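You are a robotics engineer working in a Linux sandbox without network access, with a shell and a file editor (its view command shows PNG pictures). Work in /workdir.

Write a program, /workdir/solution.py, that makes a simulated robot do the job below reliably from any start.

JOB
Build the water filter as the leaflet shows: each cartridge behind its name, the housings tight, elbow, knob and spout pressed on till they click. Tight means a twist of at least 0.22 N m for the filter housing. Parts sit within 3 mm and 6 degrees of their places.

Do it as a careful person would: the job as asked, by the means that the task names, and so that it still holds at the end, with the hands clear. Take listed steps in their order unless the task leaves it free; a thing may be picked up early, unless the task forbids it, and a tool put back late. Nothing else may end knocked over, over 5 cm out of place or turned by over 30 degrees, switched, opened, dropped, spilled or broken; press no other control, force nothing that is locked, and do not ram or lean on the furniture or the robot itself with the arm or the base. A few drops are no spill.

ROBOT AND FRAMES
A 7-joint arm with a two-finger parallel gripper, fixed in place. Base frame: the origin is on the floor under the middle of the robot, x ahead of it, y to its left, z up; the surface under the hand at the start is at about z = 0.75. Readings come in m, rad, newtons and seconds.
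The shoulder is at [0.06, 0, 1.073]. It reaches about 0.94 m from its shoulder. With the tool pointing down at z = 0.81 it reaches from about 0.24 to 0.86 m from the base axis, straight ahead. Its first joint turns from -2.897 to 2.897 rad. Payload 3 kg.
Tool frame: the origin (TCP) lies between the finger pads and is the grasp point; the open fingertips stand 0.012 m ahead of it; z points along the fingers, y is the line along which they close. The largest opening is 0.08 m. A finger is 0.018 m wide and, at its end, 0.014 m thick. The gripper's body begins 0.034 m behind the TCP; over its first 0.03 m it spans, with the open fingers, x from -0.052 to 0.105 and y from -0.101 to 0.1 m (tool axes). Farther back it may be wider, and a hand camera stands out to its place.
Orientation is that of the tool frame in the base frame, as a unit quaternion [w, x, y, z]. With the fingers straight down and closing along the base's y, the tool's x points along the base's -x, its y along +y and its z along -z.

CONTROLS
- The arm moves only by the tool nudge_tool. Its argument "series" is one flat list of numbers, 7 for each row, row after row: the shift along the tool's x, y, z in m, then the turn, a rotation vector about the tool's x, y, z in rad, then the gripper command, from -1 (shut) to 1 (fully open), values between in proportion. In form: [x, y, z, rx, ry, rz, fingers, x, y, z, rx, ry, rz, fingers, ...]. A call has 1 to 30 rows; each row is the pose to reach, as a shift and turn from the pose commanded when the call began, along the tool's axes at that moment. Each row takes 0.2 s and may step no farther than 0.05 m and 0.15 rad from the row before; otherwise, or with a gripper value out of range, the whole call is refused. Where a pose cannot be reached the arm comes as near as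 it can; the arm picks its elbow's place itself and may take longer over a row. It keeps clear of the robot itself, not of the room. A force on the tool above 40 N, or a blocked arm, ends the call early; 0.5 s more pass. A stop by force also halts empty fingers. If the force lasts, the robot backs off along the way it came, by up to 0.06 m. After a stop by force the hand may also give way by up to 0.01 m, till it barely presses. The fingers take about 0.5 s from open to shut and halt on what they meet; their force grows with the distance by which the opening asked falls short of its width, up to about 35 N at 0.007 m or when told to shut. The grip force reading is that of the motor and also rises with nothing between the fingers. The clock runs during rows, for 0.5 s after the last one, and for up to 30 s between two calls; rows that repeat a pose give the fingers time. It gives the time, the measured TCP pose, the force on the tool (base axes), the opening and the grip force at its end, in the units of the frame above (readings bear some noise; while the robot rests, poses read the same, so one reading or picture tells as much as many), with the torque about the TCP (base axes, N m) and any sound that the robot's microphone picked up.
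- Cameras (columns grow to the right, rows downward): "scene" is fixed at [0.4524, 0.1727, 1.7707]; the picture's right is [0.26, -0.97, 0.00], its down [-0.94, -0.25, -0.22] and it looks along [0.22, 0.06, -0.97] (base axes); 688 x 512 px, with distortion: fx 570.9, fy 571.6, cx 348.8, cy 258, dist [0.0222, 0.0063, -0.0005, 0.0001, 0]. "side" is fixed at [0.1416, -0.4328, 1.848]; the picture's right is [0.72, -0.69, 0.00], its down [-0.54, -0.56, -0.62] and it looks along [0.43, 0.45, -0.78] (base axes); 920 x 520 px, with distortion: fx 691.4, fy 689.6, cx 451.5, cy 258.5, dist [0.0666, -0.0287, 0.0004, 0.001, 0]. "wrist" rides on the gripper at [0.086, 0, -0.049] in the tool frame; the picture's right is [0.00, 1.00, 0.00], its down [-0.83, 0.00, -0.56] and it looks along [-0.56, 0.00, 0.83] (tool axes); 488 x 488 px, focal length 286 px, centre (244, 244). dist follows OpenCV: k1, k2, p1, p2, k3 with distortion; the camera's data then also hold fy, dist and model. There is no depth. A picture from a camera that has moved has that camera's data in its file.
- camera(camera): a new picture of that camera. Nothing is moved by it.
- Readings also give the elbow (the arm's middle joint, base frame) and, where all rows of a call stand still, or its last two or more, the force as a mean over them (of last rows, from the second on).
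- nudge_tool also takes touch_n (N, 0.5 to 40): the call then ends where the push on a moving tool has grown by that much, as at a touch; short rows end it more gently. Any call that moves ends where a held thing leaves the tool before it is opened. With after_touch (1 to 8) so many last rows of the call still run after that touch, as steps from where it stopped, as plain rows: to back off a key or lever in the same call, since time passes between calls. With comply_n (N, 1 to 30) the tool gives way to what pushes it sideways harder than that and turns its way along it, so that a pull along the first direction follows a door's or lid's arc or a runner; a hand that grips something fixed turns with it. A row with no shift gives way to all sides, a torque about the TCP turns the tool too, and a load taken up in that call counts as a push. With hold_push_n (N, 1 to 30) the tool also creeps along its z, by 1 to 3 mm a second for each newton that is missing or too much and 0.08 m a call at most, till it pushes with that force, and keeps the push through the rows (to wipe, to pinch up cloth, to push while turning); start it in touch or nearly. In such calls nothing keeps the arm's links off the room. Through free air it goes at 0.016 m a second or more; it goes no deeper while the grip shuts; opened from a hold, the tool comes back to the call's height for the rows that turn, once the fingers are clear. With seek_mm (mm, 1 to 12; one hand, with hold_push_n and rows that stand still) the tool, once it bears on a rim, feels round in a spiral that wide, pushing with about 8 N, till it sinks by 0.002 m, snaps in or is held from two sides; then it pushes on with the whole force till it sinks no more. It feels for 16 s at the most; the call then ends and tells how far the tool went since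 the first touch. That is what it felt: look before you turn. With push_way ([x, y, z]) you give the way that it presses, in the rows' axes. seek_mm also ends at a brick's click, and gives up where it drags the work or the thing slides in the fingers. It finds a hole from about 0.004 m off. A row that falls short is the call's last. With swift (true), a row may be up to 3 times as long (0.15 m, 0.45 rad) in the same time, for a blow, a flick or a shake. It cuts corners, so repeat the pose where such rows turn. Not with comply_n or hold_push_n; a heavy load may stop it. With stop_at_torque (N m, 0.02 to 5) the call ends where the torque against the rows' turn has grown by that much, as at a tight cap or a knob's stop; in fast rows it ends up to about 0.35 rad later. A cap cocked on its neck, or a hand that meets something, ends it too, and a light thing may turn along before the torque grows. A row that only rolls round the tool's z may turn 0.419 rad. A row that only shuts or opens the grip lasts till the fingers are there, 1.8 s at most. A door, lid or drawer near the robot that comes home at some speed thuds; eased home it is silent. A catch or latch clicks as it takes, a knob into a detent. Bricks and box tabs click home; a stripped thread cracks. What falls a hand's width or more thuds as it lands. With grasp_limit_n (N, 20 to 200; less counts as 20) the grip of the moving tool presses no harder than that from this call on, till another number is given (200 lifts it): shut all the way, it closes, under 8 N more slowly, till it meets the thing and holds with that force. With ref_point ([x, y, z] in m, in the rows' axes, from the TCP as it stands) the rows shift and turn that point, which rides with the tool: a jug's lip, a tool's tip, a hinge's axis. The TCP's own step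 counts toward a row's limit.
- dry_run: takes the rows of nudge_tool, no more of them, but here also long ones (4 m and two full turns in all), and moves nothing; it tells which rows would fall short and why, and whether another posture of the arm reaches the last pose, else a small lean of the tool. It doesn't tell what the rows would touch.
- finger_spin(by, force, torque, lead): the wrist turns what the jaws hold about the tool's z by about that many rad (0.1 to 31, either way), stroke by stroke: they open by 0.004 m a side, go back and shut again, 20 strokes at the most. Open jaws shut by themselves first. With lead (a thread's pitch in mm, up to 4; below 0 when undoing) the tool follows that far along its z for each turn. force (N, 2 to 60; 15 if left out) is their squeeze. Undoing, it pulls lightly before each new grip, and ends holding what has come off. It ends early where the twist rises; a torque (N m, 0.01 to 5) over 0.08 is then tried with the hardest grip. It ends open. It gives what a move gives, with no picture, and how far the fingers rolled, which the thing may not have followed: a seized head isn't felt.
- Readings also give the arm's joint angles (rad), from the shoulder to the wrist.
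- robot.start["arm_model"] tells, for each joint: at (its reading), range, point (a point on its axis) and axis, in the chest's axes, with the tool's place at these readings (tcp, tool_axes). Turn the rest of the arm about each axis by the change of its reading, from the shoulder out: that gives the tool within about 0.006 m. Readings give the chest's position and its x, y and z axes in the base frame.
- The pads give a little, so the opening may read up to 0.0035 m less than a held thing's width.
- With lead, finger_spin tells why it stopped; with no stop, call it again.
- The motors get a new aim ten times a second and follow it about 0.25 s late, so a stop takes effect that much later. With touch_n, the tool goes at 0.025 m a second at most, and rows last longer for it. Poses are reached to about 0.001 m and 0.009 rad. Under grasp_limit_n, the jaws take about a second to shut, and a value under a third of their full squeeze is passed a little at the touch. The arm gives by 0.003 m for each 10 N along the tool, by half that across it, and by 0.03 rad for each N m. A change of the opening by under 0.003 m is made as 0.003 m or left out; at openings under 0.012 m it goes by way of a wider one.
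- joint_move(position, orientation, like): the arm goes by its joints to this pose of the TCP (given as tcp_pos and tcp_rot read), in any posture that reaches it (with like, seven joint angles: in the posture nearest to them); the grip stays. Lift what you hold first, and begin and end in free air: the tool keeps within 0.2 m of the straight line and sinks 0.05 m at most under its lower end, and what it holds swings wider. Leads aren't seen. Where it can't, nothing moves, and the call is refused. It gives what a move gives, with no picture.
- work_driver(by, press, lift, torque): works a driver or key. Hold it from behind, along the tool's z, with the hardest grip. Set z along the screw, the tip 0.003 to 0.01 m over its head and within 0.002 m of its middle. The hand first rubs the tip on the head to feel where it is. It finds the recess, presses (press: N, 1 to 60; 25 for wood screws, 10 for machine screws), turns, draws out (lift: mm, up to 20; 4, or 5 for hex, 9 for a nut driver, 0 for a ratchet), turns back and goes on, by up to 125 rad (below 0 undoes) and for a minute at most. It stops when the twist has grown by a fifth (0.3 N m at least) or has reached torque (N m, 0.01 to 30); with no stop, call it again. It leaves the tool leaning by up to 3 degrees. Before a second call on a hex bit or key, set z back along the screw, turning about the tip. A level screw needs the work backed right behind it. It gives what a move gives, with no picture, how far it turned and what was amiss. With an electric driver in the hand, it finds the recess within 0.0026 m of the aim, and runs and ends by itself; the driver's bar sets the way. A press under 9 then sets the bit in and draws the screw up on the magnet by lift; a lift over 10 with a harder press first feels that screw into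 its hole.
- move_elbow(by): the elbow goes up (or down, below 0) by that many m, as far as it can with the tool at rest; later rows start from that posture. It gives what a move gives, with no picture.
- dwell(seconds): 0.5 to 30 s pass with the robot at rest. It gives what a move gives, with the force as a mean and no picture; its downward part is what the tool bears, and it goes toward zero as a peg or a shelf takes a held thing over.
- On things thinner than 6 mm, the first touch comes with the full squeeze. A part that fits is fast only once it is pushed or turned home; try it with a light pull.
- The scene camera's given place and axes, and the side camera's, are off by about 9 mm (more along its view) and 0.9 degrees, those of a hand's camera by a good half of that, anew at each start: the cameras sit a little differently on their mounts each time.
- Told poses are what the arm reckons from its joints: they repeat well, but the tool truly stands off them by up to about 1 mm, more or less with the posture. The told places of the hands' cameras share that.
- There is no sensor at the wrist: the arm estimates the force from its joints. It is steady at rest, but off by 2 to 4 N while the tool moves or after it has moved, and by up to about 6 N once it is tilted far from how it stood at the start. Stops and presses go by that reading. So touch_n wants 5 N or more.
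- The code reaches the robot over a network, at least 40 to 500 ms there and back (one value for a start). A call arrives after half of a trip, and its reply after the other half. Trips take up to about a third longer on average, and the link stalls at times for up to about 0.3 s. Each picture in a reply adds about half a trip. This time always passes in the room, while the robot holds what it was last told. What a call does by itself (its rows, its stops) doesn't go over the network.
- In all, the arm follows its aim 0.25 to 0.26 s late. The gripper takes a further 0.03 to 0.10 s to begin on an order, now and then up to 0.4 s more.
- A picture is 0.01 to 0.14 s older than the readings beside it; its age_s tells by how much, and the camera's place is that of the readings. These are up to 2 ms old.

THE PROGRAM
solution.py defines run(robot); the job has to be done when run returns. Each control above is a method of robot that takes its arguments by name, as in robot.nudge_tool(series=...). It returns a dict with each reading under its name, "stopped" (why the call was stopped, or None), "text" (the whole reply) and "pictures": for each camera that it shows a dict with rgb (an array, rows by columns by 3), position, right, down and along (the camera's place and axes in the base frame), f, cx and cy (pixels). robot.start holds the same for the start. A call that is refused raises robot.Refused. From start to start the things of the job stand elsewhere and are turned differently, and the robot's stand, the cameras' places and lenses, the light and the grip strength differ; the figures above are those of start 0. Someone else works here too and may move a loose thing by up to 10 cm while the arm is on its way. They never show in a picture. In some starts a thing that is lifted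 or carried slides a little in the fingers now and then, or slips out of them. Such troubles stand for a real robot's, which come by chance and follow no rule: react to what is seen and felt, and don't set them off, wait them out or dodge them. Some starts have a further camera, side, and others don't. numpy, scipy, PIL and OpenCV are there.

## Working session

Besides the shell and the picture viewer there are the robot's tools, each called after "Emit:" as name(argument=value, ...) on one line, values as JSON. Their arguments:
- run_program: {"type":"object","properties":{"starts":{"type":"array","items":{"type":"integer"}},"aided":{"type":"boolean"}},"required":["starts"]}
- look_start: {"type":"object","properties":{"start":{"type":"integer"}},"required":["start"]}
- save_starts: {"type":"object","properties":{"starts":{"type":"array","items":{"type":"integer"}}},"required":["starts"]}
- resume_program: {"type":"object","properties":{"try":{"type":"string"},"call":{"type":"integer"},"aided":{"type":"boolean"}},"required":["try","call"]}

Start 0 reads:
time: 0.0
tcp_pos: [0.3951, 0.2814, 1.0514]
tcp_rot: [0.0, 0.0, 1.0, 0.0]
wrist_force: [0.0, 0.0, 0.0]
torque: [0.0, 0.0, 0.0]
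gripper_width: 0.08
finger_force: 0.1
joint angles: [0.665, -0.307, 0.031, 2.456, 0.012, 0.993, 0.689]
elbow: [0.045, -0.008, 1.3989]
chest position: [-0.0001, 0.0, 1.0729]
chest axes: [[1.0, 0.0004, 0.0], [-0.0004, 1.0, 0.0], [0.0, 0.0, 1.0]]
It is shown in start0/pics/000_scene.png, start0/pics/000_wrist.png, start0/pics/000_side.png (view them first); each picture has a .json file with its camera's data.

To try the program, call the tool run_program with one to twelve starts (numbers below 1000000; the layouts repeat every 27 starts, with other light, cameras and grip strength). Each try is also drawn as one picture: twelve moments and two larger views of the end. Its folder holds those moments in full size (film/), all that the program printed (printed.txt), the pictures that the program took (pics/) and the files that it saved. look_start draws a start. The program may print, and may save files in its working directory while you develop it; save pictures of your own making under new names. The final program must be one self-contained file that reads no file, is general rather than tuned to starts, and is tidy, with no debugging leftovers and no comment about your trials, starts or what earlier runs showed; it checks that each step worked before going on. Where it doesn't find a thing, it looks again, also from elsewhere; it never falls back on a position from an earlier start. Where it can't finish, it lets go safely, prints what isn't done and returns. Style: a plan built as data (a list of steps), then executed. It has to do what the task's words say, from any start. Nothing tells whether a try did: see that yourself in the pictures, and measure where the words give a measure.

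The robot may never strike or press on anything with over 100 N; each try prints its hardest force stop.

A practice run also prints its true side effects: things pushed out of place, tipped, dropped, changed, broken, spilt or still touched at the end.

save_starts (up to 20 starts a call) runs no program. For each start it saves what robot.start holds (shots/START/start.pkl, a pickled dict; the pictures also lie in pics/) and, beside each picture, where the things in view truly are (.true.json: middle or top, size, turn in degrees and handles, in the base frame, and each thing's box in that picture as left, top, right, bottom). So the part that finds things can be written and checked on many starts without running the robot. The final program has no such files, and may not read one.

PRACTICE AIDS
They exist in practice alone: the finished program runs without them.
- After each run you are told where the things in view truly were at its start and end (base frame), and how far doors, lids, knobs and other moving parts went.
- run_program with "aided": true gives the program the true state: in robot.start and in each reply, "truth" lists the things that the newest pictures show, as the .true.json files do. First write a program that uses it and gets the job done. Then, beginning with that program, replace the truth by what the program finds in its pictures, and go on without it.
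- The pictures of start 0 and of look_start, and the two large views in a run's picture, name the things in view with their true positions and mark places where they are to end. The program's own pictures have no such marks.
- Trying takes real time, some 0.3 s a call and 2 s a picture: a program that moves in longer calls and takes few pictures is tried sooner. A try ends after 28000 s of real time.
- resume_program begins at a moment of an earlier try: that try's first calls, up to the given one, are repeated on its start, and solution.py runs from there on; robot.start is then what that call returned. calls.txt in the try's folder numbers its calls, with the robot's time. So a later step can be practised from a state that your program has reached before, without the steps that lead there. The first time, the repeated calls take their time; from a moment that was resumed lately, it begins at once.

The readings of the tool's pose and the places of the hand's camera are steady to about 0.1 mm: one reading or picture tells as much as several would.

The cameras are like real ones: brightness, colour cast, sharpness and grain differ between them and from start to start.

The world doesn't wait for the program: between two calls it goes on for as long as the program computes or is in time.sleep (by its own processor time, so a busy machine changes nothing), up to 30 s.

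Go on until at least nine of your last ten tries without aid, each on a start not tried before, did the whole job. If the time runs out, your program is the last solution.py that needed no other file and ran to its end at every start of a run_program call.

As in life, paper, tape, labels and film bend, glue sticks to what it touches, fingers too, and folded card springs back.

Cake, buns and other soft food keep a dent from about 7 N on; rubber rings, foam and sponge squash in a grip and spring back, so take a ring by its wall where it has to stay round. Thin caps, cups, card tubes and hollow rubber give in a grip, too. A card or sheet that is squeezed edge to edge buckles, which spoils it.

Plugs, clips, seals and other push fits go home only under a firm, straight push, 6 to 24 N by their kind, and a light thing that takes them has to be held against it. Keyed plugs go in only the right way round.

```bash
cd /workdir; ls -laR . | head -50; cat start0/pics/*.json
```

```text
.:
total 16
drwxr-xr-x  4 agent agent 4096 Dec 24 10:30 .
drwxr-xr-x 22 root  root  4096 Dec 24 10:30 ..
drwxr-xr-x  2 agent agent 4096 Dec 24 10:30 pics
drwxr-xr-x  3 agent agent 4096 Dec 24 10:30 start0

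./pics:
total 8
drwxr-xr-x 2 agent agent 4096 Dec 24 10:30 .
drwxr-xr-x 4 agent agent 4096 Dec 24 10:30 ..

./start0:
total 12
drwxr-xr-x 3 agent agent 4096 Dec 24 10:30 .
drwxr-xr-x 4 agent agent 4096 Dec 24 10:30 ..
drwxr-xr-x 2 agent agent 4096 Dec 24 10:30 pics

./start0/pics:
total 1492
drwxr-xr-x 2 agent agent   4096 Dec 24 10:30 .
drwxr-xr-x 3 agent agent   4096 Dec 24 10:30 ..
-rw-r--r-- 1 agent agent    275 Jan  1  1970 000_scene.json
-rw-r--r-- 1 agent agent 549337 Jan  1  1970 000_scene.png
-rw-r--r-- 1 agent agent    274 Jan  1  1970 000_side.json
-rw-r--r-- 1 agent agent 615496 Jan  1  1970 000_side.png
-rw-r--r-- 1 agent agent    195 Jan  1  1970 000_wrist.json
-rw-r--r-- 1 agent agent 333341 Jan  1  1970 000_wrist.png
{"position": [0.4524, 0.1727, 1.7707], "right": [0.2558, -0.9667, 0.0], "down": [-0.942, -0.2492, -0.2249], "along": [0.2174, 0.0575, -0.9744], "f": 570.9, "cx": 348.8, "cy": 258.0, "fy": 571.6, "dist": [0.0222, 0.0063, -0.0005, 0.0001, 0], "model": "radial", "age_s": 0.044}{"position": [0.1416, -0.4328, 1.848], "right": [0.7204, -0.6936, 0.0], "down": [-0.5439, -0.5649, -0.6206], "along": [0.4304, 0.447, -0.7842], "f": 691.4, "cx": 451.5, "cy": 258.5, "fy": 689.6, "dist": [0.0666, -0.0287, 0.0004, 0.001, 0], "model": "radial", "age_s": 0.016}{"position": [0.3087, 0.2807, 1.1007], "right": [-0.0022, 1.0, -0.0003], "down": [0.8274, 0.002, 0.5617], "along": [0.5617, 0.0009, -0.8274], "f": 286.5, "cx": 244.0, "cy": 244.0, "age_s": 0.042}
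```

View /workdir/start0/pics/000_scene.png

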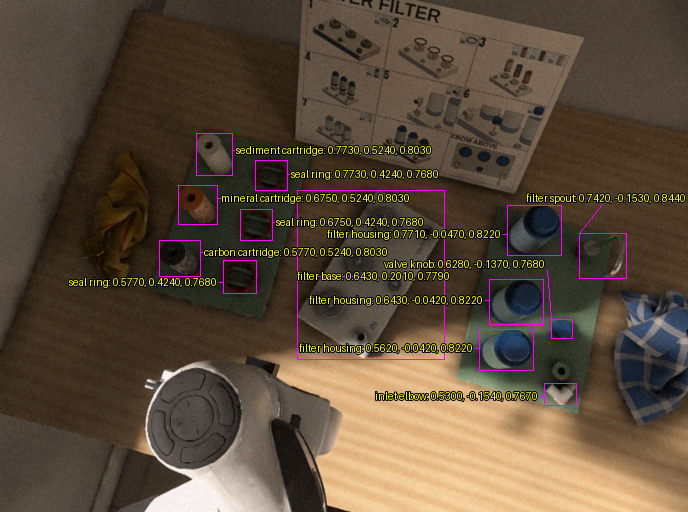

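View /workdir/start0/pics/000_wrist.png

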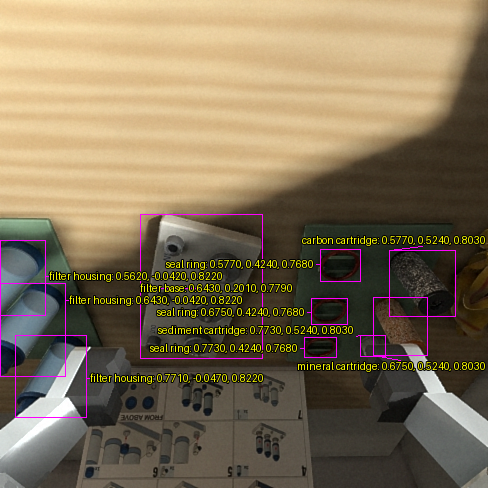

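View /workdir/start0/pics/000_side.png

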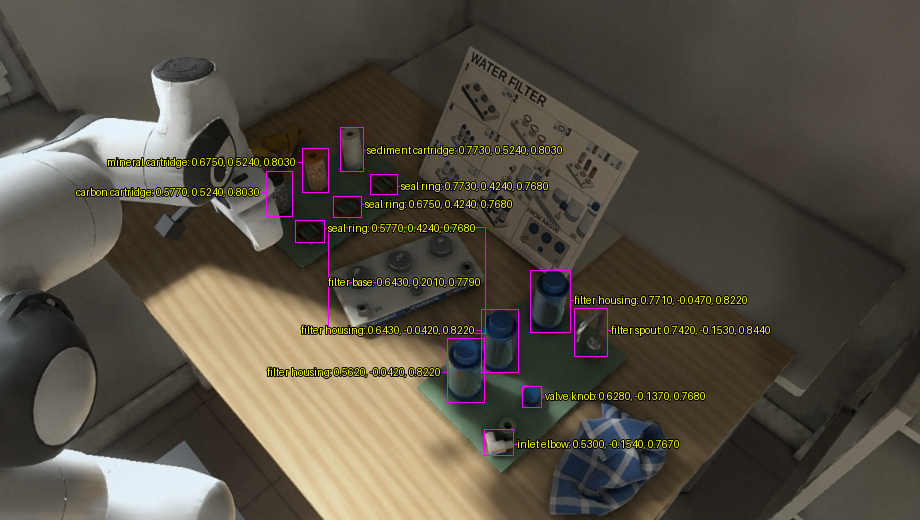

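Emit:
save_starts(starts=[0,1,2,3,4,5,6,7,8,9,10,11,12,13,14,15,16,17,18,19])

```text
shots/0: start.pkl, pics/000_scene.true.json, pics/000_wrist.true.json, pics/000_side.true.json
shots/1: start.pkl, pics/000_scene.true.json, pics/000_wrist.true.json, pics/000_side.true.json
shots/2: start.pkl, pics/000_scene.true.json, pics/000_wrist.true.json, pics/000_side.true.json
shots/3: start.pkl, pics/000_scene.true.json, pics/000_wrist.true.json, pics/000_side.true.json
shots/4: start.pkl, pics/000_scene.true.json, pics/000_wrist.true.json, pics/000_side.true.json
shots/5: start.pkl, pics/000_scene.true.json, pics/000_wrist.true.json, pics/000_side.true.json
shots/6: start.pkl, pics/000_scene.true.json, pics/000_wrist.true.json, pics/000_side.true.json
shots/7: start.pkl, pics/000_scene.true.json, pics/000_wrist.true.json, pics/000_side.true.json
shots/8: start.pkl, pics/000_scene.true.json, pics/000_wrist.true.json, pics/000_side.true.json
shots/9: start.pkl, pics/000_scene.true.json, pics/000_wrist.true.json, pics/000_side.true.json
shots/10: start.pkl, pics/000_scene.true.json, pics/000_wrist.true.json, pics/000_side.true.json
shots/11: start.pkl, pics/000_scene.true.json, pics/000_wrist.true.json, pics/000_side.true.json
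shots/12: start.pkl, pics/000_scene.true.json, pics/000_wrist.true.json, pics/000_side.true.json
shots/13: start.pkl, pics/000_scene.true.json, pics/000_wrist.true.json, pics/000_side.true.json
shots/14: start.pkl, pics/000_scene.true.json, pics/000_wrist.true.json, pics/000_side.true.json
shots/15: start.pkl, pics/000_scene.true.json, pics/000_wrist.true.json, pics/000_side.true.json
shots/16: start.pkl, pics/000_scene.true.json, pics/000_wrist.true.json, pics/000_side.true.json
shots/17: start.pkl, pics/000_scene.true.json, pics/000_wrist.true.json, pics/000_side.true.json
shots/18: start.pkl, pics/000_scene.true.json, pics/000_wrist.true.json, pics/000_side.true.json
shots/19: start.pkl, pics/000_scene.true.json, pics/000_wrist.true.json, pics/000_side.true.json
```

```bash
cd /workdir; ls -R shots | head -40; nproc; free -g; python3 -c "import cv2, scipy, numpy, sys; print(cv2.__version__, scipy.__version__, numpy.__version__, sys.version)"; pip list 2>/dev/null
```

```text
shots:
0
1
10
11
12
13
14
15
16
17
18
19
2
3
4
5
6
7
8
9

shots/0:
pics
start.pkl

shots/0/pics:
000_scene.json
000_scene.png
000_scene.true.json
000_side.json
000_side.png
000_side.true.json
000_wrist.json
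000_wrist.png
000_wrist.true.json

shots/1:
pics
start.pkl
2
               total        used        free      shared  buff/cache   available
Mem:               3           0           3           0           0           3
Swap:              0           0           0
4.12.0 1.16.1 2.3.5 3.13.15 (main, Aug  5 2026, 12:25:43) [GCC 15.3.0]
```

Emit:
save_starts(starts=[20,21,22,23,24,25,26,27,28,29,30,31,32,33,34,35,36,37,38,39])

```text
shots/20: start.pkl, pics/000_scene.true.json, pics/000_wrist.true.json, pics/000_side.true.json
shots/21: start.pkl, pics/000_scene.true.json, pics/000_wrist.true.json, pics/000_side.true.json
shots/22: start.pkl, pics/000_scene.true.json, pics/000_wrist.true.json, pics/000_side.true.json
shots/23: start.pkl, pics/000_scene.true.json, pics/000_wrist.true.json, pics/000_side.true.json
shots/24: start.pkl, pics/000_scene.true.json, pics/000_wrist.true.json, pics/000_side.true.json
shots/25: start.pkl, pics/000_scene.true.json, pics/000_wrist.true.json, pics/000_side.true.json
shots/26: start.pkl, pics/000_scene.true.json, pics/000_wrist.true.json, pics/000_side.true.json
shots/27: start.pkl, pics/000_scene.true.json, pics/000_wrist.true.json, pics/000_side.true.json
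shots/28: start.pkl, pics/000_scene.true.json, pics/000_wrist.true.json, pics/000_side.true.json
shots/29: start.pkl, pics/000_scene.true.json, pics/000_wrist.true.json, pics/000_side.true.json
shots/30: start.pkl, pics/000_scene.true.json, pics/000_wrist.true.json, pics/000_side.true.json
shots/31: start.pkl, pics/000_scene.true.json, pics/000_wrist.true.json, pics/000_side.true.json
shots/32: start.pkl, pics/000_scene.true.json, pics/000_wrist.true.json, pics/000_side.true.json
shots/33: start.pkl, pics/000_scene.true.json, pics/000_wrist.true.json, pics/000_side.true.json
shots/34: start.pkl, pics/000_scene.true.json, pics/000_wrist.true.json, pics/000_side.true.json
shots/35: start.pkl, pics/000_scene.true.json, pics/000_wrist.true.json, pics/000_side.true.json
shots/36: start.pkl, pics/000_scene.true.json, pics/000_wrist.true.json, pics/000_side.true.json
shots/37: start.pkl, pics/000_scene.true.json, pics/000_wrist.true.json, pics/000_side.true.json
shots/38: start.pkl, pics/000_scene.true.json, pics/000_wrist.true.json, pics/000_side.true.json
shots/39: start.pkl, pics/000_scene.true.json, pics/000_wrist.true.json, pics/000_side.true.json
```

```bash
cd /workdir; cat shots/0/pics/000_scene.true.json; echo; python3 -c "
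import pickle
s=pickle.load(open('shots/0/start.pkl','rb'))
for k,v in s.items():
    if k=='pictures':
        for c,p in v.items():
            print(c,{a:(b if a!='rgb' else b.shape) for a,b in p.items()})
    else: print(k,v)
"
```

```text
{"time_s": 0.0, "things": [{"name": "filter base", "centre": [0.643, 0.201, 0.779], "size": [0.27, 0.14, 0.058], "yaw": -17.0, "tilt": 0, "foot_top_z": [0.75, 0.808], "box": [297, 190, 444, 359]}, {"name": "seal ring", "centre": [0.577, 0.424, 0.768], "size": [0.058, 0.058, 0.004], "yaw": 90.0, "tilt": 0, "foot_top_z": [0.766, 0.77], "box": [223, 260, 256, 293]}, {"name": "sediment cartridge", "centre": [0.773, 0.524, 0.803], "size": [0.042, 0.042, 0.09], "yaw": 90.0, "tilt": 0, "foot_top_z": [0.758, 0.848], "box": [196, 133, 232, 175]}, {"name": "seal ring", "centre": [0.675, 0.424, 0.768], "size": [0.058, 0.058, 0.004], "yaw": 90.0, "tilt": 0, "foot_top_z": [0.766, 0.77], "box": [240, 209, 272, 240]}, {"name": "carbon cartridge", "centre": [0.577, 0.524, 0.803], "size": [0.042, 0.042, 0.09], "yaw": 90.0, "tilt": 0, "foot_top_z": [0.758, 0.848], "box": [159, 240, 200, 276]}, {"name": "seal ring", "centre": [0.773, 0.424, 0.768], "size": [0.058, 0.058, 0.004], "yaw": 90.0, "tilt": 0, "foot_top_z": [0.766, 0.77], "box": [255, 160, 287, 190]}, {"name": "mineral cartridge", "centre": [0.675, 0.524, 0.803], "size": [0.042, 0.042, 0.09], "yaw": 90.0, "tilt": 0, "foot_top_z": [0.758, 0.848], "box": [178, 185, 217, 224]}, {"name": "filter housing", "centre": [0.562, -0.042, 0.822], "size": [0.059, 0.058, 0.128], "yaw": 89.0, "tilt": 0, "foot_top_z": [0.758, 0.886], "box": [479, 329, 533, 370]}, {"name": "filter housing", "centre": [0.643, -0.042, 0.822], "size": [0.059, 0.058, 0.128], "yaw": 8.0, "tilt": 0, "foot_top_z": [0.758, 0.886],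 "box": [489, 279, 543, 324]}, {"name": "filter housing", "centre": [0.771, -0.047, 0.822], "size": [0.059, 0.058, 0.128], "yaw": 53.0, "tilt": 0, "foot_top_z": [0.758, 0.886], "box": [507, 205, 561, 255]}, {"name": "inlet elbow", "centre": [0.53, -0.154, 0.767], "size": [0.019, 0.04, 0.04], "yaw": -119.0, "tilt": 90, "foot_top_z": [0.756, 0.778], "box": [544, 383, 576, 405]}, {"name": "valve knob", "centre": [0.628, -0.137, 0.768], "size": [0.03, 0.03, 0.02], "yaw": -79.0, "tilt": 0, "foot_top_z": [0.758, 0.778], "box": [551, 319, 572, 338]}, {"name": "filter spout", "centre": [0.742, -0.153, 0.844], "size": [0.026, 0.079, 0.17], "yaw": -92.0, "tilt": 3, "foot_top_z": [0.757, 0.932], "box": [579, 233, 626, 278]}]}
stopped None
text time: 0.0
tcp_pos: [0.3951, 0.2814, 1.0514]
tcp_rot: [0.0, 0.0, 1.0, 0.0]
wrist_force: [0.0, 0.0, 0.0]
torque: [0.0, 0.0, 0.0]
gripper_width: 0.08
finger_force: 0.1
joint angles: [0.665, -0.307, 0.031, 2.456, 0.012, 0.993, 0.689]
elbow: [0.045, -0.008, 1.3989]
chest position: [-0.0001, 0.0, 1.0729]
chest axes: [[1.0, 0.0004, 0.0], [-0.0004, 1.0, 0.0], [0.0, 0.0, 1.0]]
time 0.0
tcp_pos [0.3951, 0.2814, 1.0514]
tcp_rot [0.0, 0.0, 1.0, 0.0]
wrist_force [0.0, 0.0, 0.0]
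torque [0.0, 0.0, 0.0]
gripper_width 0.08
finger_force 0.1
joint angles [0.665, -0.307, 0.031, 2.456, 0.012, 0.993, 0.689]
elbow [0.045, -0.008, 1.3989]
chest position [-0.0001, 0.0, 1.0729]
chest axes [[1.0, 0.0004, 0.0], [-0.0004, 1.0, 0.0], [0.0, 0.0, 1.0]]
scene {'position': array([0.4524, 0.1727, 1.7707]), 'right': array([ 0.2558, -0.9667,  0.    ]), 'down': array([-0.942 , -0.2492, -0.2249]), 'along': array([ 0.2174,  0.0575, -0.9744]), 'f': 570.9, 'cx': 348.8, 'cy': 258.0, 'fy': 571.6, 'dist': array([ 0.0222,  0.0063, -0.0005,  0.0001,  0.    ]), 'model': 'radial', 'age_s': 0.044, 'rgb': (512, 688, 3)}
wrist {'position': array([0.3087, 0.2807, 1.1007]), 'right': array([-2.2e-03,  1.0e+00, -3.0e-04]), 'down': array([0.8274, 0.002 , 0.5617]), 'along': array([ 0.5617,  0.0009, -0.8274]), 'f': 286.5, 'cx': 244.0, 'cy': 244.0, 'age_s': 0.042, 'rgb': (488, 488, 3)}
side {'position': array([ 0.1416, -0.4328,  1.848 ]), 'right': array([ 0.7204, -0.6936,  0.    ]), 'down': array([-0.5439, -0.5649, -0.6206]), 'along': array([ 0.4304,  0.447 , -0.7842]), 'f': 691.4, 'cx': 451.5, 'cy': 258.5, 'fy': 689.6, 'dist': array([ 0.0666, -0.0287,  0.0004,  0.001 ,  0.    ]), 'model': 'radial', 'age_s': 0.016, 'rgb': (520, 920, 3)}
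arm_model {'at': [0.66445, -0.30788, 0.03211, 2.4562, 0.01152, 0.99344, 0.68853], 'range': [[-2.86234, 2.86234], [-1.72788, 1.72788], [-2.86234, 2.86234], [0.10472, 3.03687], [-2.86234, 2.86234], [-0.57596, 3.12414], [-3.64774, 2.07694]], 'point': [[0.06, 0.0, 0.0], [0.06, 0.0, 0.0], [-0.0154, -0.059, 0.3011], [0.0448, -0.0085, 0.3261], [0.3274, 0.2254, 0.1856], [0.3274, 0.2254, 0.1856], [0.3953, 0.2813, 0.0785]], 'axis': [[0.0, 0.0, 1.0], [-0.6167, 0.7872, 0.0], [-0.2385, -0.1869, 0.953], [-0.6405, 0.7679, -0.0097], [0.6468, 0.5325, -0.546], [-0.6357, 0.772, -0.0001], [-0.0001, -0.0002, -1.0]], 'slides': [False, False, False, False, False, False, False], 'tcp': [0.3953, 0.2813, -0.0215], 'tool_axes': [[-1.0, -0.0003, 0.0001], [-0.0003, 1.0, -0.0002], [-0.0001, -0.0002, -1.0]]}
```

```bash
cd /workdir; mkdir -p viz; cat > montage.py <<'E'
import pickle,cv2,numpy as np,sys
def load(i): return pickle.load(open(f'shots/{i}/start.pkl','rb'))
def mont(ims,cols,w=None):
    h=max(i.shape[0] for i in ims); W=max(i.shape[1] for i in ims)
    rows=(len(ims)+cols-1)//cols
    M=np.zeros((rows*h,cols*W,3),np.uint8)
    for k,i in enumerate(ims):
        if i.ndim==2: i=np.dstack([i]*3)
        M[k//cols*h:k//cols*h+i.shape[0],k%cols*W:k%cols*W+i.shape[1]]=i
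    return M
def save(n,im): cv2.imwrite('viz/'+n+'.png',im[...,::-1] if im.ndim==3 else im)
if __name__=='__main__':
    for g in range(3):
        save(f'sc{g}',mont([load(i)['pictures']['scene']['rgb'] for i in range(9*g,9*g+9)],3))
    for i in range(40):
        s=load(i); print(i,s['tcp_pos'],s['tcp_rot'],s['chest position'],{c:(p['rgb'].shape[:2],p['f'],np.round(p['position'],2).tolist()) for c,p in s['pictures'].items()})
E
python3 montage.py
```

```text
0 [0.3951, 0.2814, 1.0514] [0.0, 0.0, 1.0, 0.0] [-0.0001, 0.0, 1.0729] {'scene': ((512, 688), 570.9, [0.45, 0.17, 1.77]), 'wrist': ((488, 488), 286.5, [0.31, 0.28, 1.1]), 'side': ((520, 920), 691.4, [0.14, -0.43, 1.85])}
1 [0.4254, 0.1634, 1.0152] [0.001, 0.0, 1.0, 0.0] [-0.0001, -0.0001, 1.073] {'scene': ((512, 688), 568.5, [0.41, 0.03, 1.73]), 'wrist': ((488, 488), 286.5, [0.34, 0.16, 1.06]), 'side': ((520, 920), 526.1, [0.29, -0.51, 1.37])}
2 [0.5102, -0.1194, 1.0913] [0.0, 0.001, 1.0, 0.001] [0.0, 0.0, 1.0729] {'scene': ((512, 688), 575.4, [0.49, 0.22, 1.76]), 'wrist': ((488, 488), 286.5, [0.42, -0.12, 1.14]), 'side': ((520, 920), 590.7, [0.21, 0.72, 1.36])}
3 [0.4007, 0.309, 1.0559] [0.001, 0.0, 1.0, -0.001] [0.0, 0.0, 1.073] {'scene': ((512, 688), 656.3, [0.36, 0.15, 1.74]), 'wrist': ((488, 488), 286.5, [0.31, 0.31, 1.1]), 'side': ((520, 920), 521.7, [0.22, -0.45, 1.41])}
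4 [0.4559, -0.0227, 1.0854] [0.0, 0.001, 1.0, 0.0] [0.0001, 0.0, 1.0731] {'scene': ((512, 688), 568.1, [0.38, -0.02, 1.75]), 'wrist': ((488, 488), 286.5, [0.37, -0.02, 1.13]), 'side': ((520, 920), 585.8, [0.16, 0.69, 1.38])}
5 [0.3577, 0.3278, 1.0719] [-0.002, 0.001, 1.0, 0.0] [-0.0001, -0.0001, 1.073] {'scene': ((512, 688), 681.0, [0.28, 0.36, 1.81]), 'wrist': ((488, 488), 286.5, [0.27, 0.33, 1.12]), 'side': ((520, 920), 652.9, [0.56, -0.29, 1.37])}
6 [0.3758, 0.3076, 1.0734] [0.0, -0.001, 1.0, 0.0] [0.0001, -0.0001, 1.0729] {'scene': ((512, 688), 605.1, [0.36, -0.09, 1.72]), 'wrist': ((488, 488), 286.5, [0.29, 0.31, 1.12]), 'side': ((520, 920), 691.4, [0.08, -1.14, 1.76])}
7 [0.4701, -0.111, 1.0041] [0.0, 0.0, 1.0, 0.0] [-0.0001, 0.0002, 1.0731] {'scene': ((512, 688), 678.4, [0.45, 0.13, 1.81]), 'wrist': ((488, 488), 286.5, [0.38, -0.11, 1.05]), 'side': ((520, 920), 571.7, [0.45, -0.71, 1.43])}
8 [0.4008, 0.0906, 1.0917] [0.0, 0.0, 1.0, 0.0] [0.0001, -0.0, 1.073] {'scene': ((512, 688), 573.5, [0.45, 0.0, 1.77]), 'wrist': ((488, 488), 286.5, [0.31, 0.09, 1.14]), 'side': ((520, 920), 691.4, [-0.09, -0.67, 1.55])}
9 [0.4238, -0.0379, 1.0319] [0.0, 0.0, 1.0, 0.0] [-0.0, 0.0, 1.0731] {'scene': ((512, 688), 612.0, [0.44, 0.16, 1.76]), 'wrist': ((488, 488), 286.5, [0.34, -0.04, 1.08]), 'side': ((520, 920), 492.7, [0.45, -0.49, 1.47])}
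10 [0.4342, -0.0598, 1.0063] [0.0, 0.0, 1.0, 0.0] [0.0, 0.0001, 1.073] {'scene': ((512, 688), 486.7, [0.43, 0.21, 1.74]), 'wrist': ((488, 488), 286.5, [0.35, -0.06, 1.06]), 'side': ((520, 920), 687.5, [0.52, -0.86, 1.71])}
11 [0.4912, -0.146, 1.0334] [0.0, 0.0, 1.0, 0.0] [-0.0001, -0.0, 1.0731] {'scene': ((512, 688), 465.2, [0.61, 0.1, 1.77]), 'wrist': ((488, 488), 286.5, [0.4, -0.15, 1.08]), 'side': ((520, 920), 556.1, [0.18, 0.56, 1.38])}
12 [0.5257, 0.0228, 1.0182] [0.0, -0.001, 1.0, 0.0] [-0.0001, 0.0, 1.0729] {'scene': ((512, 688), 519.9, [0.42, 0.22, 1.84]), 'wrist': ((488, 488), 286.5, [0.44, 0.02, 1.07]), 'side': ((520, 920), 691.4, [0.13, -1.02, 1.56])}
13 [0.3678, 0.1112, 1.0603] [0.0, 0.0, 1.0, 0.0] [-0.0, -0.0, 1.073] {'scene': ((512, 688), 681.0, [0.28, -0.05, 2.16]), 'wrist': ((488, 488), 286.5, [0.28, 0.11, 1.11]), 'side': ((520, 920), 576.5, [0.29, -0.39, 1.66])}
14 [0.5028, 0.0641, 1.0761] [0.0, 0.0, 1.0, 0.0] [-0.0, -0.0001, 1.073] {'scene': ((512, 688), 642.6, [0.32, -0.12, 1.83]), 'wrist': ((488, 488), 286.5, [0.42, 0.06, 1.13]), 'side': ((520, 920), 582.7, [0.74, 0.31, 1.62])}
15 [0.4733, 0.1914, 1.059] [0.0, 0.0, 1.0, 0.0] [0.0, 0.0, 1.073] {'scene': ((512, 688), 437.0, [0.41, 0.35, 1.72]), 'wrist': ((488, 488), 286.5, [0.39, 0.19, 1.11]), 'side': ((520, 920), 691.4, [0.24, -0.5, 1.91])}
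16 [0.434, 0.0075, 1.1044] [0.0, 0.0, 1.0, 0.0] [-0.0001, -0.0002, 1.0729] {'scene': ((512, 688), 580.1, [0.32, -0.06, 1.79]), 'wrist': ((488, 488), 286.5, [0.35, 0.01, 1.15]), 'side': ((520, 920), 559.2, [0.34, -0.59, 1.51])}
17 [0.2776, -0.2756, 1.0123] [0.0, 0.0, 1.0, 0.001] [-0.0001, 0.0002, 1.073] {'scene': ((512, 688), 563.2, [0.32, 0.16, 1.74]), 'wrist': ((488, 488), 286.5, [0.19, -0.28, 1.06]), 'side': ((520, 920), 691.4, [0.15, -0.78, 1.76])}
18 [0.4584, -0.121, 1.0443] [0.0, 0.0, 1.0, 0.0] [-0.0002, -0.0001, 1.0729] {'scene': ((512, 688), 436.9, [0.79, -0.09, 1.76]), 'wrist': ((488, 488), 286.5, [0.37, -0.12, 1.09]), 'side': ((520, 920), 528.3, [0.51, -0.69, 1.39])}
19 [0.3983, 0.3682, 1.0323] [0.0, 0.0, 1.0, 0.0] [-0.0, -0.0001, 1.0729] {'scene': ((512, 688), 536.8, [0.4, 0.65, 1.78]), 'wrist': ((488, 488), 286.5, [0.31, 0.37, 1.08]), 'side': ((520, 920), 574.8, [-0.28, 0.56, 1.39])}
20 [0.3888, -0.2379, 1.0556] [0.0, -0.001, 1.0, 0.0] [-0.0002, 0.0001, 1.0731] {'scene': ((512, 688), 616.2, [0.44, 0.14, 1.8]), 'wrist': ((488, 488), 286.5, [0.3, -0.24, 1.1]), 'side': ((520, 920), 691.4, [0.01, 0.71, 1.82])}
21 [0.4135, 0.3776, 1.0063] [0.0, 0.0, 1.0, 0.0] [0.0001, -0.0002, 1.0729] {'scene': ((512, 688), 609.8, [0.39, 0.26, 1.74]), 'wrist': ((488, 488), 286.5, [0.33, 0.38, 1.06]), 'side': ((520, 920), 511.4, [0.43, -0.54, 1.46])}
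22 [0.4264, 0.232, 1.0684] [0.001, -0.001, 1.0, 0.0] [0.0001, -0.0001, 1.0728] {'scene': ((512, 688), 425.6, [0.74, -0.07, 1.84]), 'wrist': ((488, 488), 286.5, [0.34, 0.23, 1.12]), 'side': ((520, 920), 691.4, [0.15, -1.29, 1.86])}
23 [0.3876, 0.2923, 1.1002] [0.001, 0.0, 1.0, 0.0] [0.0, -0.0002, 1.073] {'scene': ((512, 688), 546.0, [0.36, 0.28, 1.72]), 'wrist': ((488, 488), 286.5, [0.3, 0.29, 1.15]), 'side': ((520, 920), 532.9, [0.27, -0.5, 1.41])}
24 [0.4274, 0.2891, 1.0745] [0.0, 0.0, 1.0, 0.0] [0.0001, -0.0, 1.0729] {'scene': ((512, 688), 625.5, [0.41, 0.0, 1.77]), 'wrist': ((488, 488), 286.5, [0.34, 0.29, 1.12]), 'side': ((520, 920), 691.4, [0.03, -0.58, 1.8])}
25 [0.4599, 0.0726, 1.0868] [0.0, -0.001, 1.0, 0.0] [0.0001, 0.0001, 1.073] {'scene': ((512, 688), 635.6, [0.44, 0.04, 1.82]), 'wrist': ((488, 488), 286.5, [0.37, 0.07, 1.14]), 'side': ((520, 920), 596.7, [0.28, -0.65, 1.42])}
26 [0.3866, -0.0001, 1.0551] [0.0, 0.0, 1.0, 0.0] [0.0001, 0.0001, 1.073] {'scene': ((512, 688), 681.0, [0.25, 0.01, 2.05]), 'wrist': ((488, 488), 286.5, [0.3, -0.0, 1.1]), 'side': ((520, 920), 482.2, [0.51, -0.4, 1.55])}
27 [0.4096, 0.3603, 1.1124] [0.0, 0.0, 1.0, 0.0] [0.0, -0.0002, 1.0732] {'scene': ((512, 688), 630.0, [0.38, 0.14, 1.75]), 'wrist': ((488, 488), 286.5, [0.32, 0.36, 1.16]), 'side': ((520, 920), 498.3, [0.3, -0.43, 1.43])}
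28 [0.5053, 0.0151, 1.0892] [0.0, 0.0, 1.0, 0.0] [0.0002, 0.0, 1.0729] {'scene': ((512, 688), 681.0, [0.29, 0.03, 2.06]), 'wrist': ((488, 488), 286.5, [0.42, 0.02, 1.14]), 'side': ((520, 920), 544.5, [0.23, 0.58, 1.48])}
29 [0.3433, 0.3788, 1.0916] [0.0, 0.0, 1.0, 0.0] [-0.0001, -0.0002, 1.0731] {'scene': ((512, 688), 614.4, [0.29, 0.11, 1.73]), 'wrist': ((488, 488), 286.5, [0.26, 0.38, 1.14]), 'side': ((520, 920), 691.4, [0.11, -0.66, 2.24])}
30 [0.4849, -0.1408, 1.0794] [0.0, 0.0, 1.0, 0.0] [-0.0, -0.0, 1.073] {'scene': ((512, 688), 571.9, [0.43, 0.22, 1.75]), 'wrist': ((488, 488), 286.5, [0.4, -0.14, 1.13]), 'side': ((520, 920), 514.3, [0.8, -0.54, 1.44])}
31 [0.3686, 0.1466, 1.0708] [-0.001, 0.001, 1.0, 0.0] [0.0001, 0.0001, 1.0729] {'scene': ((512, 688), 563.2, [0.38, 0.04, 1.76]), 'wrist': ((488, 488), 286.5, [0.28, 0.15, 1.12]), 'side': ((520, 920), 514.5, [0.41, -0.59, 1.36])}
32 [0.2236, 0.4063, 1.0106] [0.0, -0.001, 1.0, -0.001] [0.0, 0.0, 1.0729] {'scene': ((512, 688), 536.1, [0.41, 0.57, 1.84]), 'wrist': ((488, 488), 286.5, [0.14, 0.41, 1.06]), 'side': ((520, 920), 517.7, [0.79, -0.1, 1.54])}
33 [0.4855, -0.0045, 1.0539] [0.001, 0.001, 1.0, 0.0] [0.0, -0.0001, 1.073] {'scene': ((512, 688), 560.1, [0.44, 0.07, 1.76]), 'wrist': ((488, 488), 286.5, [0.4, -0.0, 1.1]), 'side': ((520, 920), 486.1, [0.77, -0.52, 1.49])}
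34 [0.4155, 0.1471, 1.0513] [0.0, 0.0, 1.0, 0.0] [0.0001, 0.0001, 1.0729] {'scene': ((512, 688), 553.1, [0.46, -0.21, 1.8]), 'wrist': ((488, 488), 286.5, [0.33, 0.15, 1.1]), 'side': ((520, 920), 691.4, [0.0, -1.24, 1.81])}
35 [0.5262, 0.0341, 1.0388] [0.0, -0.001, 1.0, 0.0] [-0.0001, 0.0001, 1.0731] {'scene': ((512, 688), 629.2, [0.62, 0.11, 1.78]), 'wrist': ((488, 488), 286.5, [0.44, 0.03, 1.09]), 'side': ((520, 920), 510.5, [0.35, -0.57, 1.4])}
36 [0.4762, -0.1195, 1.0918] [0.0, 0.0, 1.0, 0.0] [-0.0, 0.0001, 1.0731] {'scene': ((512, 688), 477.5, [0.44, 0.33, 1.74]), 'wrist': ((488, 488), 286.5, [0.39, -0.12, 1.14]), 'side': ((520, 920), 466.9, [0.55, -0.41, 1.58])}
37 [0.3872, -0.0619, 1.0617] [0.001, 0.0, 1.0, 0.0] [0.0002, -0.0001, 1.073] {'scene': ((512, 688), 558.2, [0.44, -0.07, 1.75]), 'wrist': ((488, 488), 286.5, [0.3, -0.06, 1.11]), 'side': ((520, 920), 691.4, [0.21, -0.79, 1.68])}
38 [0.389, 0.2899, 1.0954] [0.0, 0.0, 1.0, 0.0] [-0.0001, 0.0001, 1.0733] {'scene': ((512, 688), 636.1, [0.34, -0.12, 1.72]), 'wrist': ((488, 488), 286.5, [0.3, 0.29, 1.14]), 'side': ((520, 920), 691.4, [0.08, -0.76, 2.23])}
39 [0.3705, 0.4197, 1.0534] [0.0, 0.0, 1.0, 0.0] [-0.0003, -0.0, 1.073] {'scene': ((512, 688), 660.3, [0.35, 0.18, 1.84]), 'wrist': ((488, 488), 286.5, [0.28, 0.42, 1.1]), 'side': ((520, 920), 618.6, [0.35, -0.71, 1.49])}
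```

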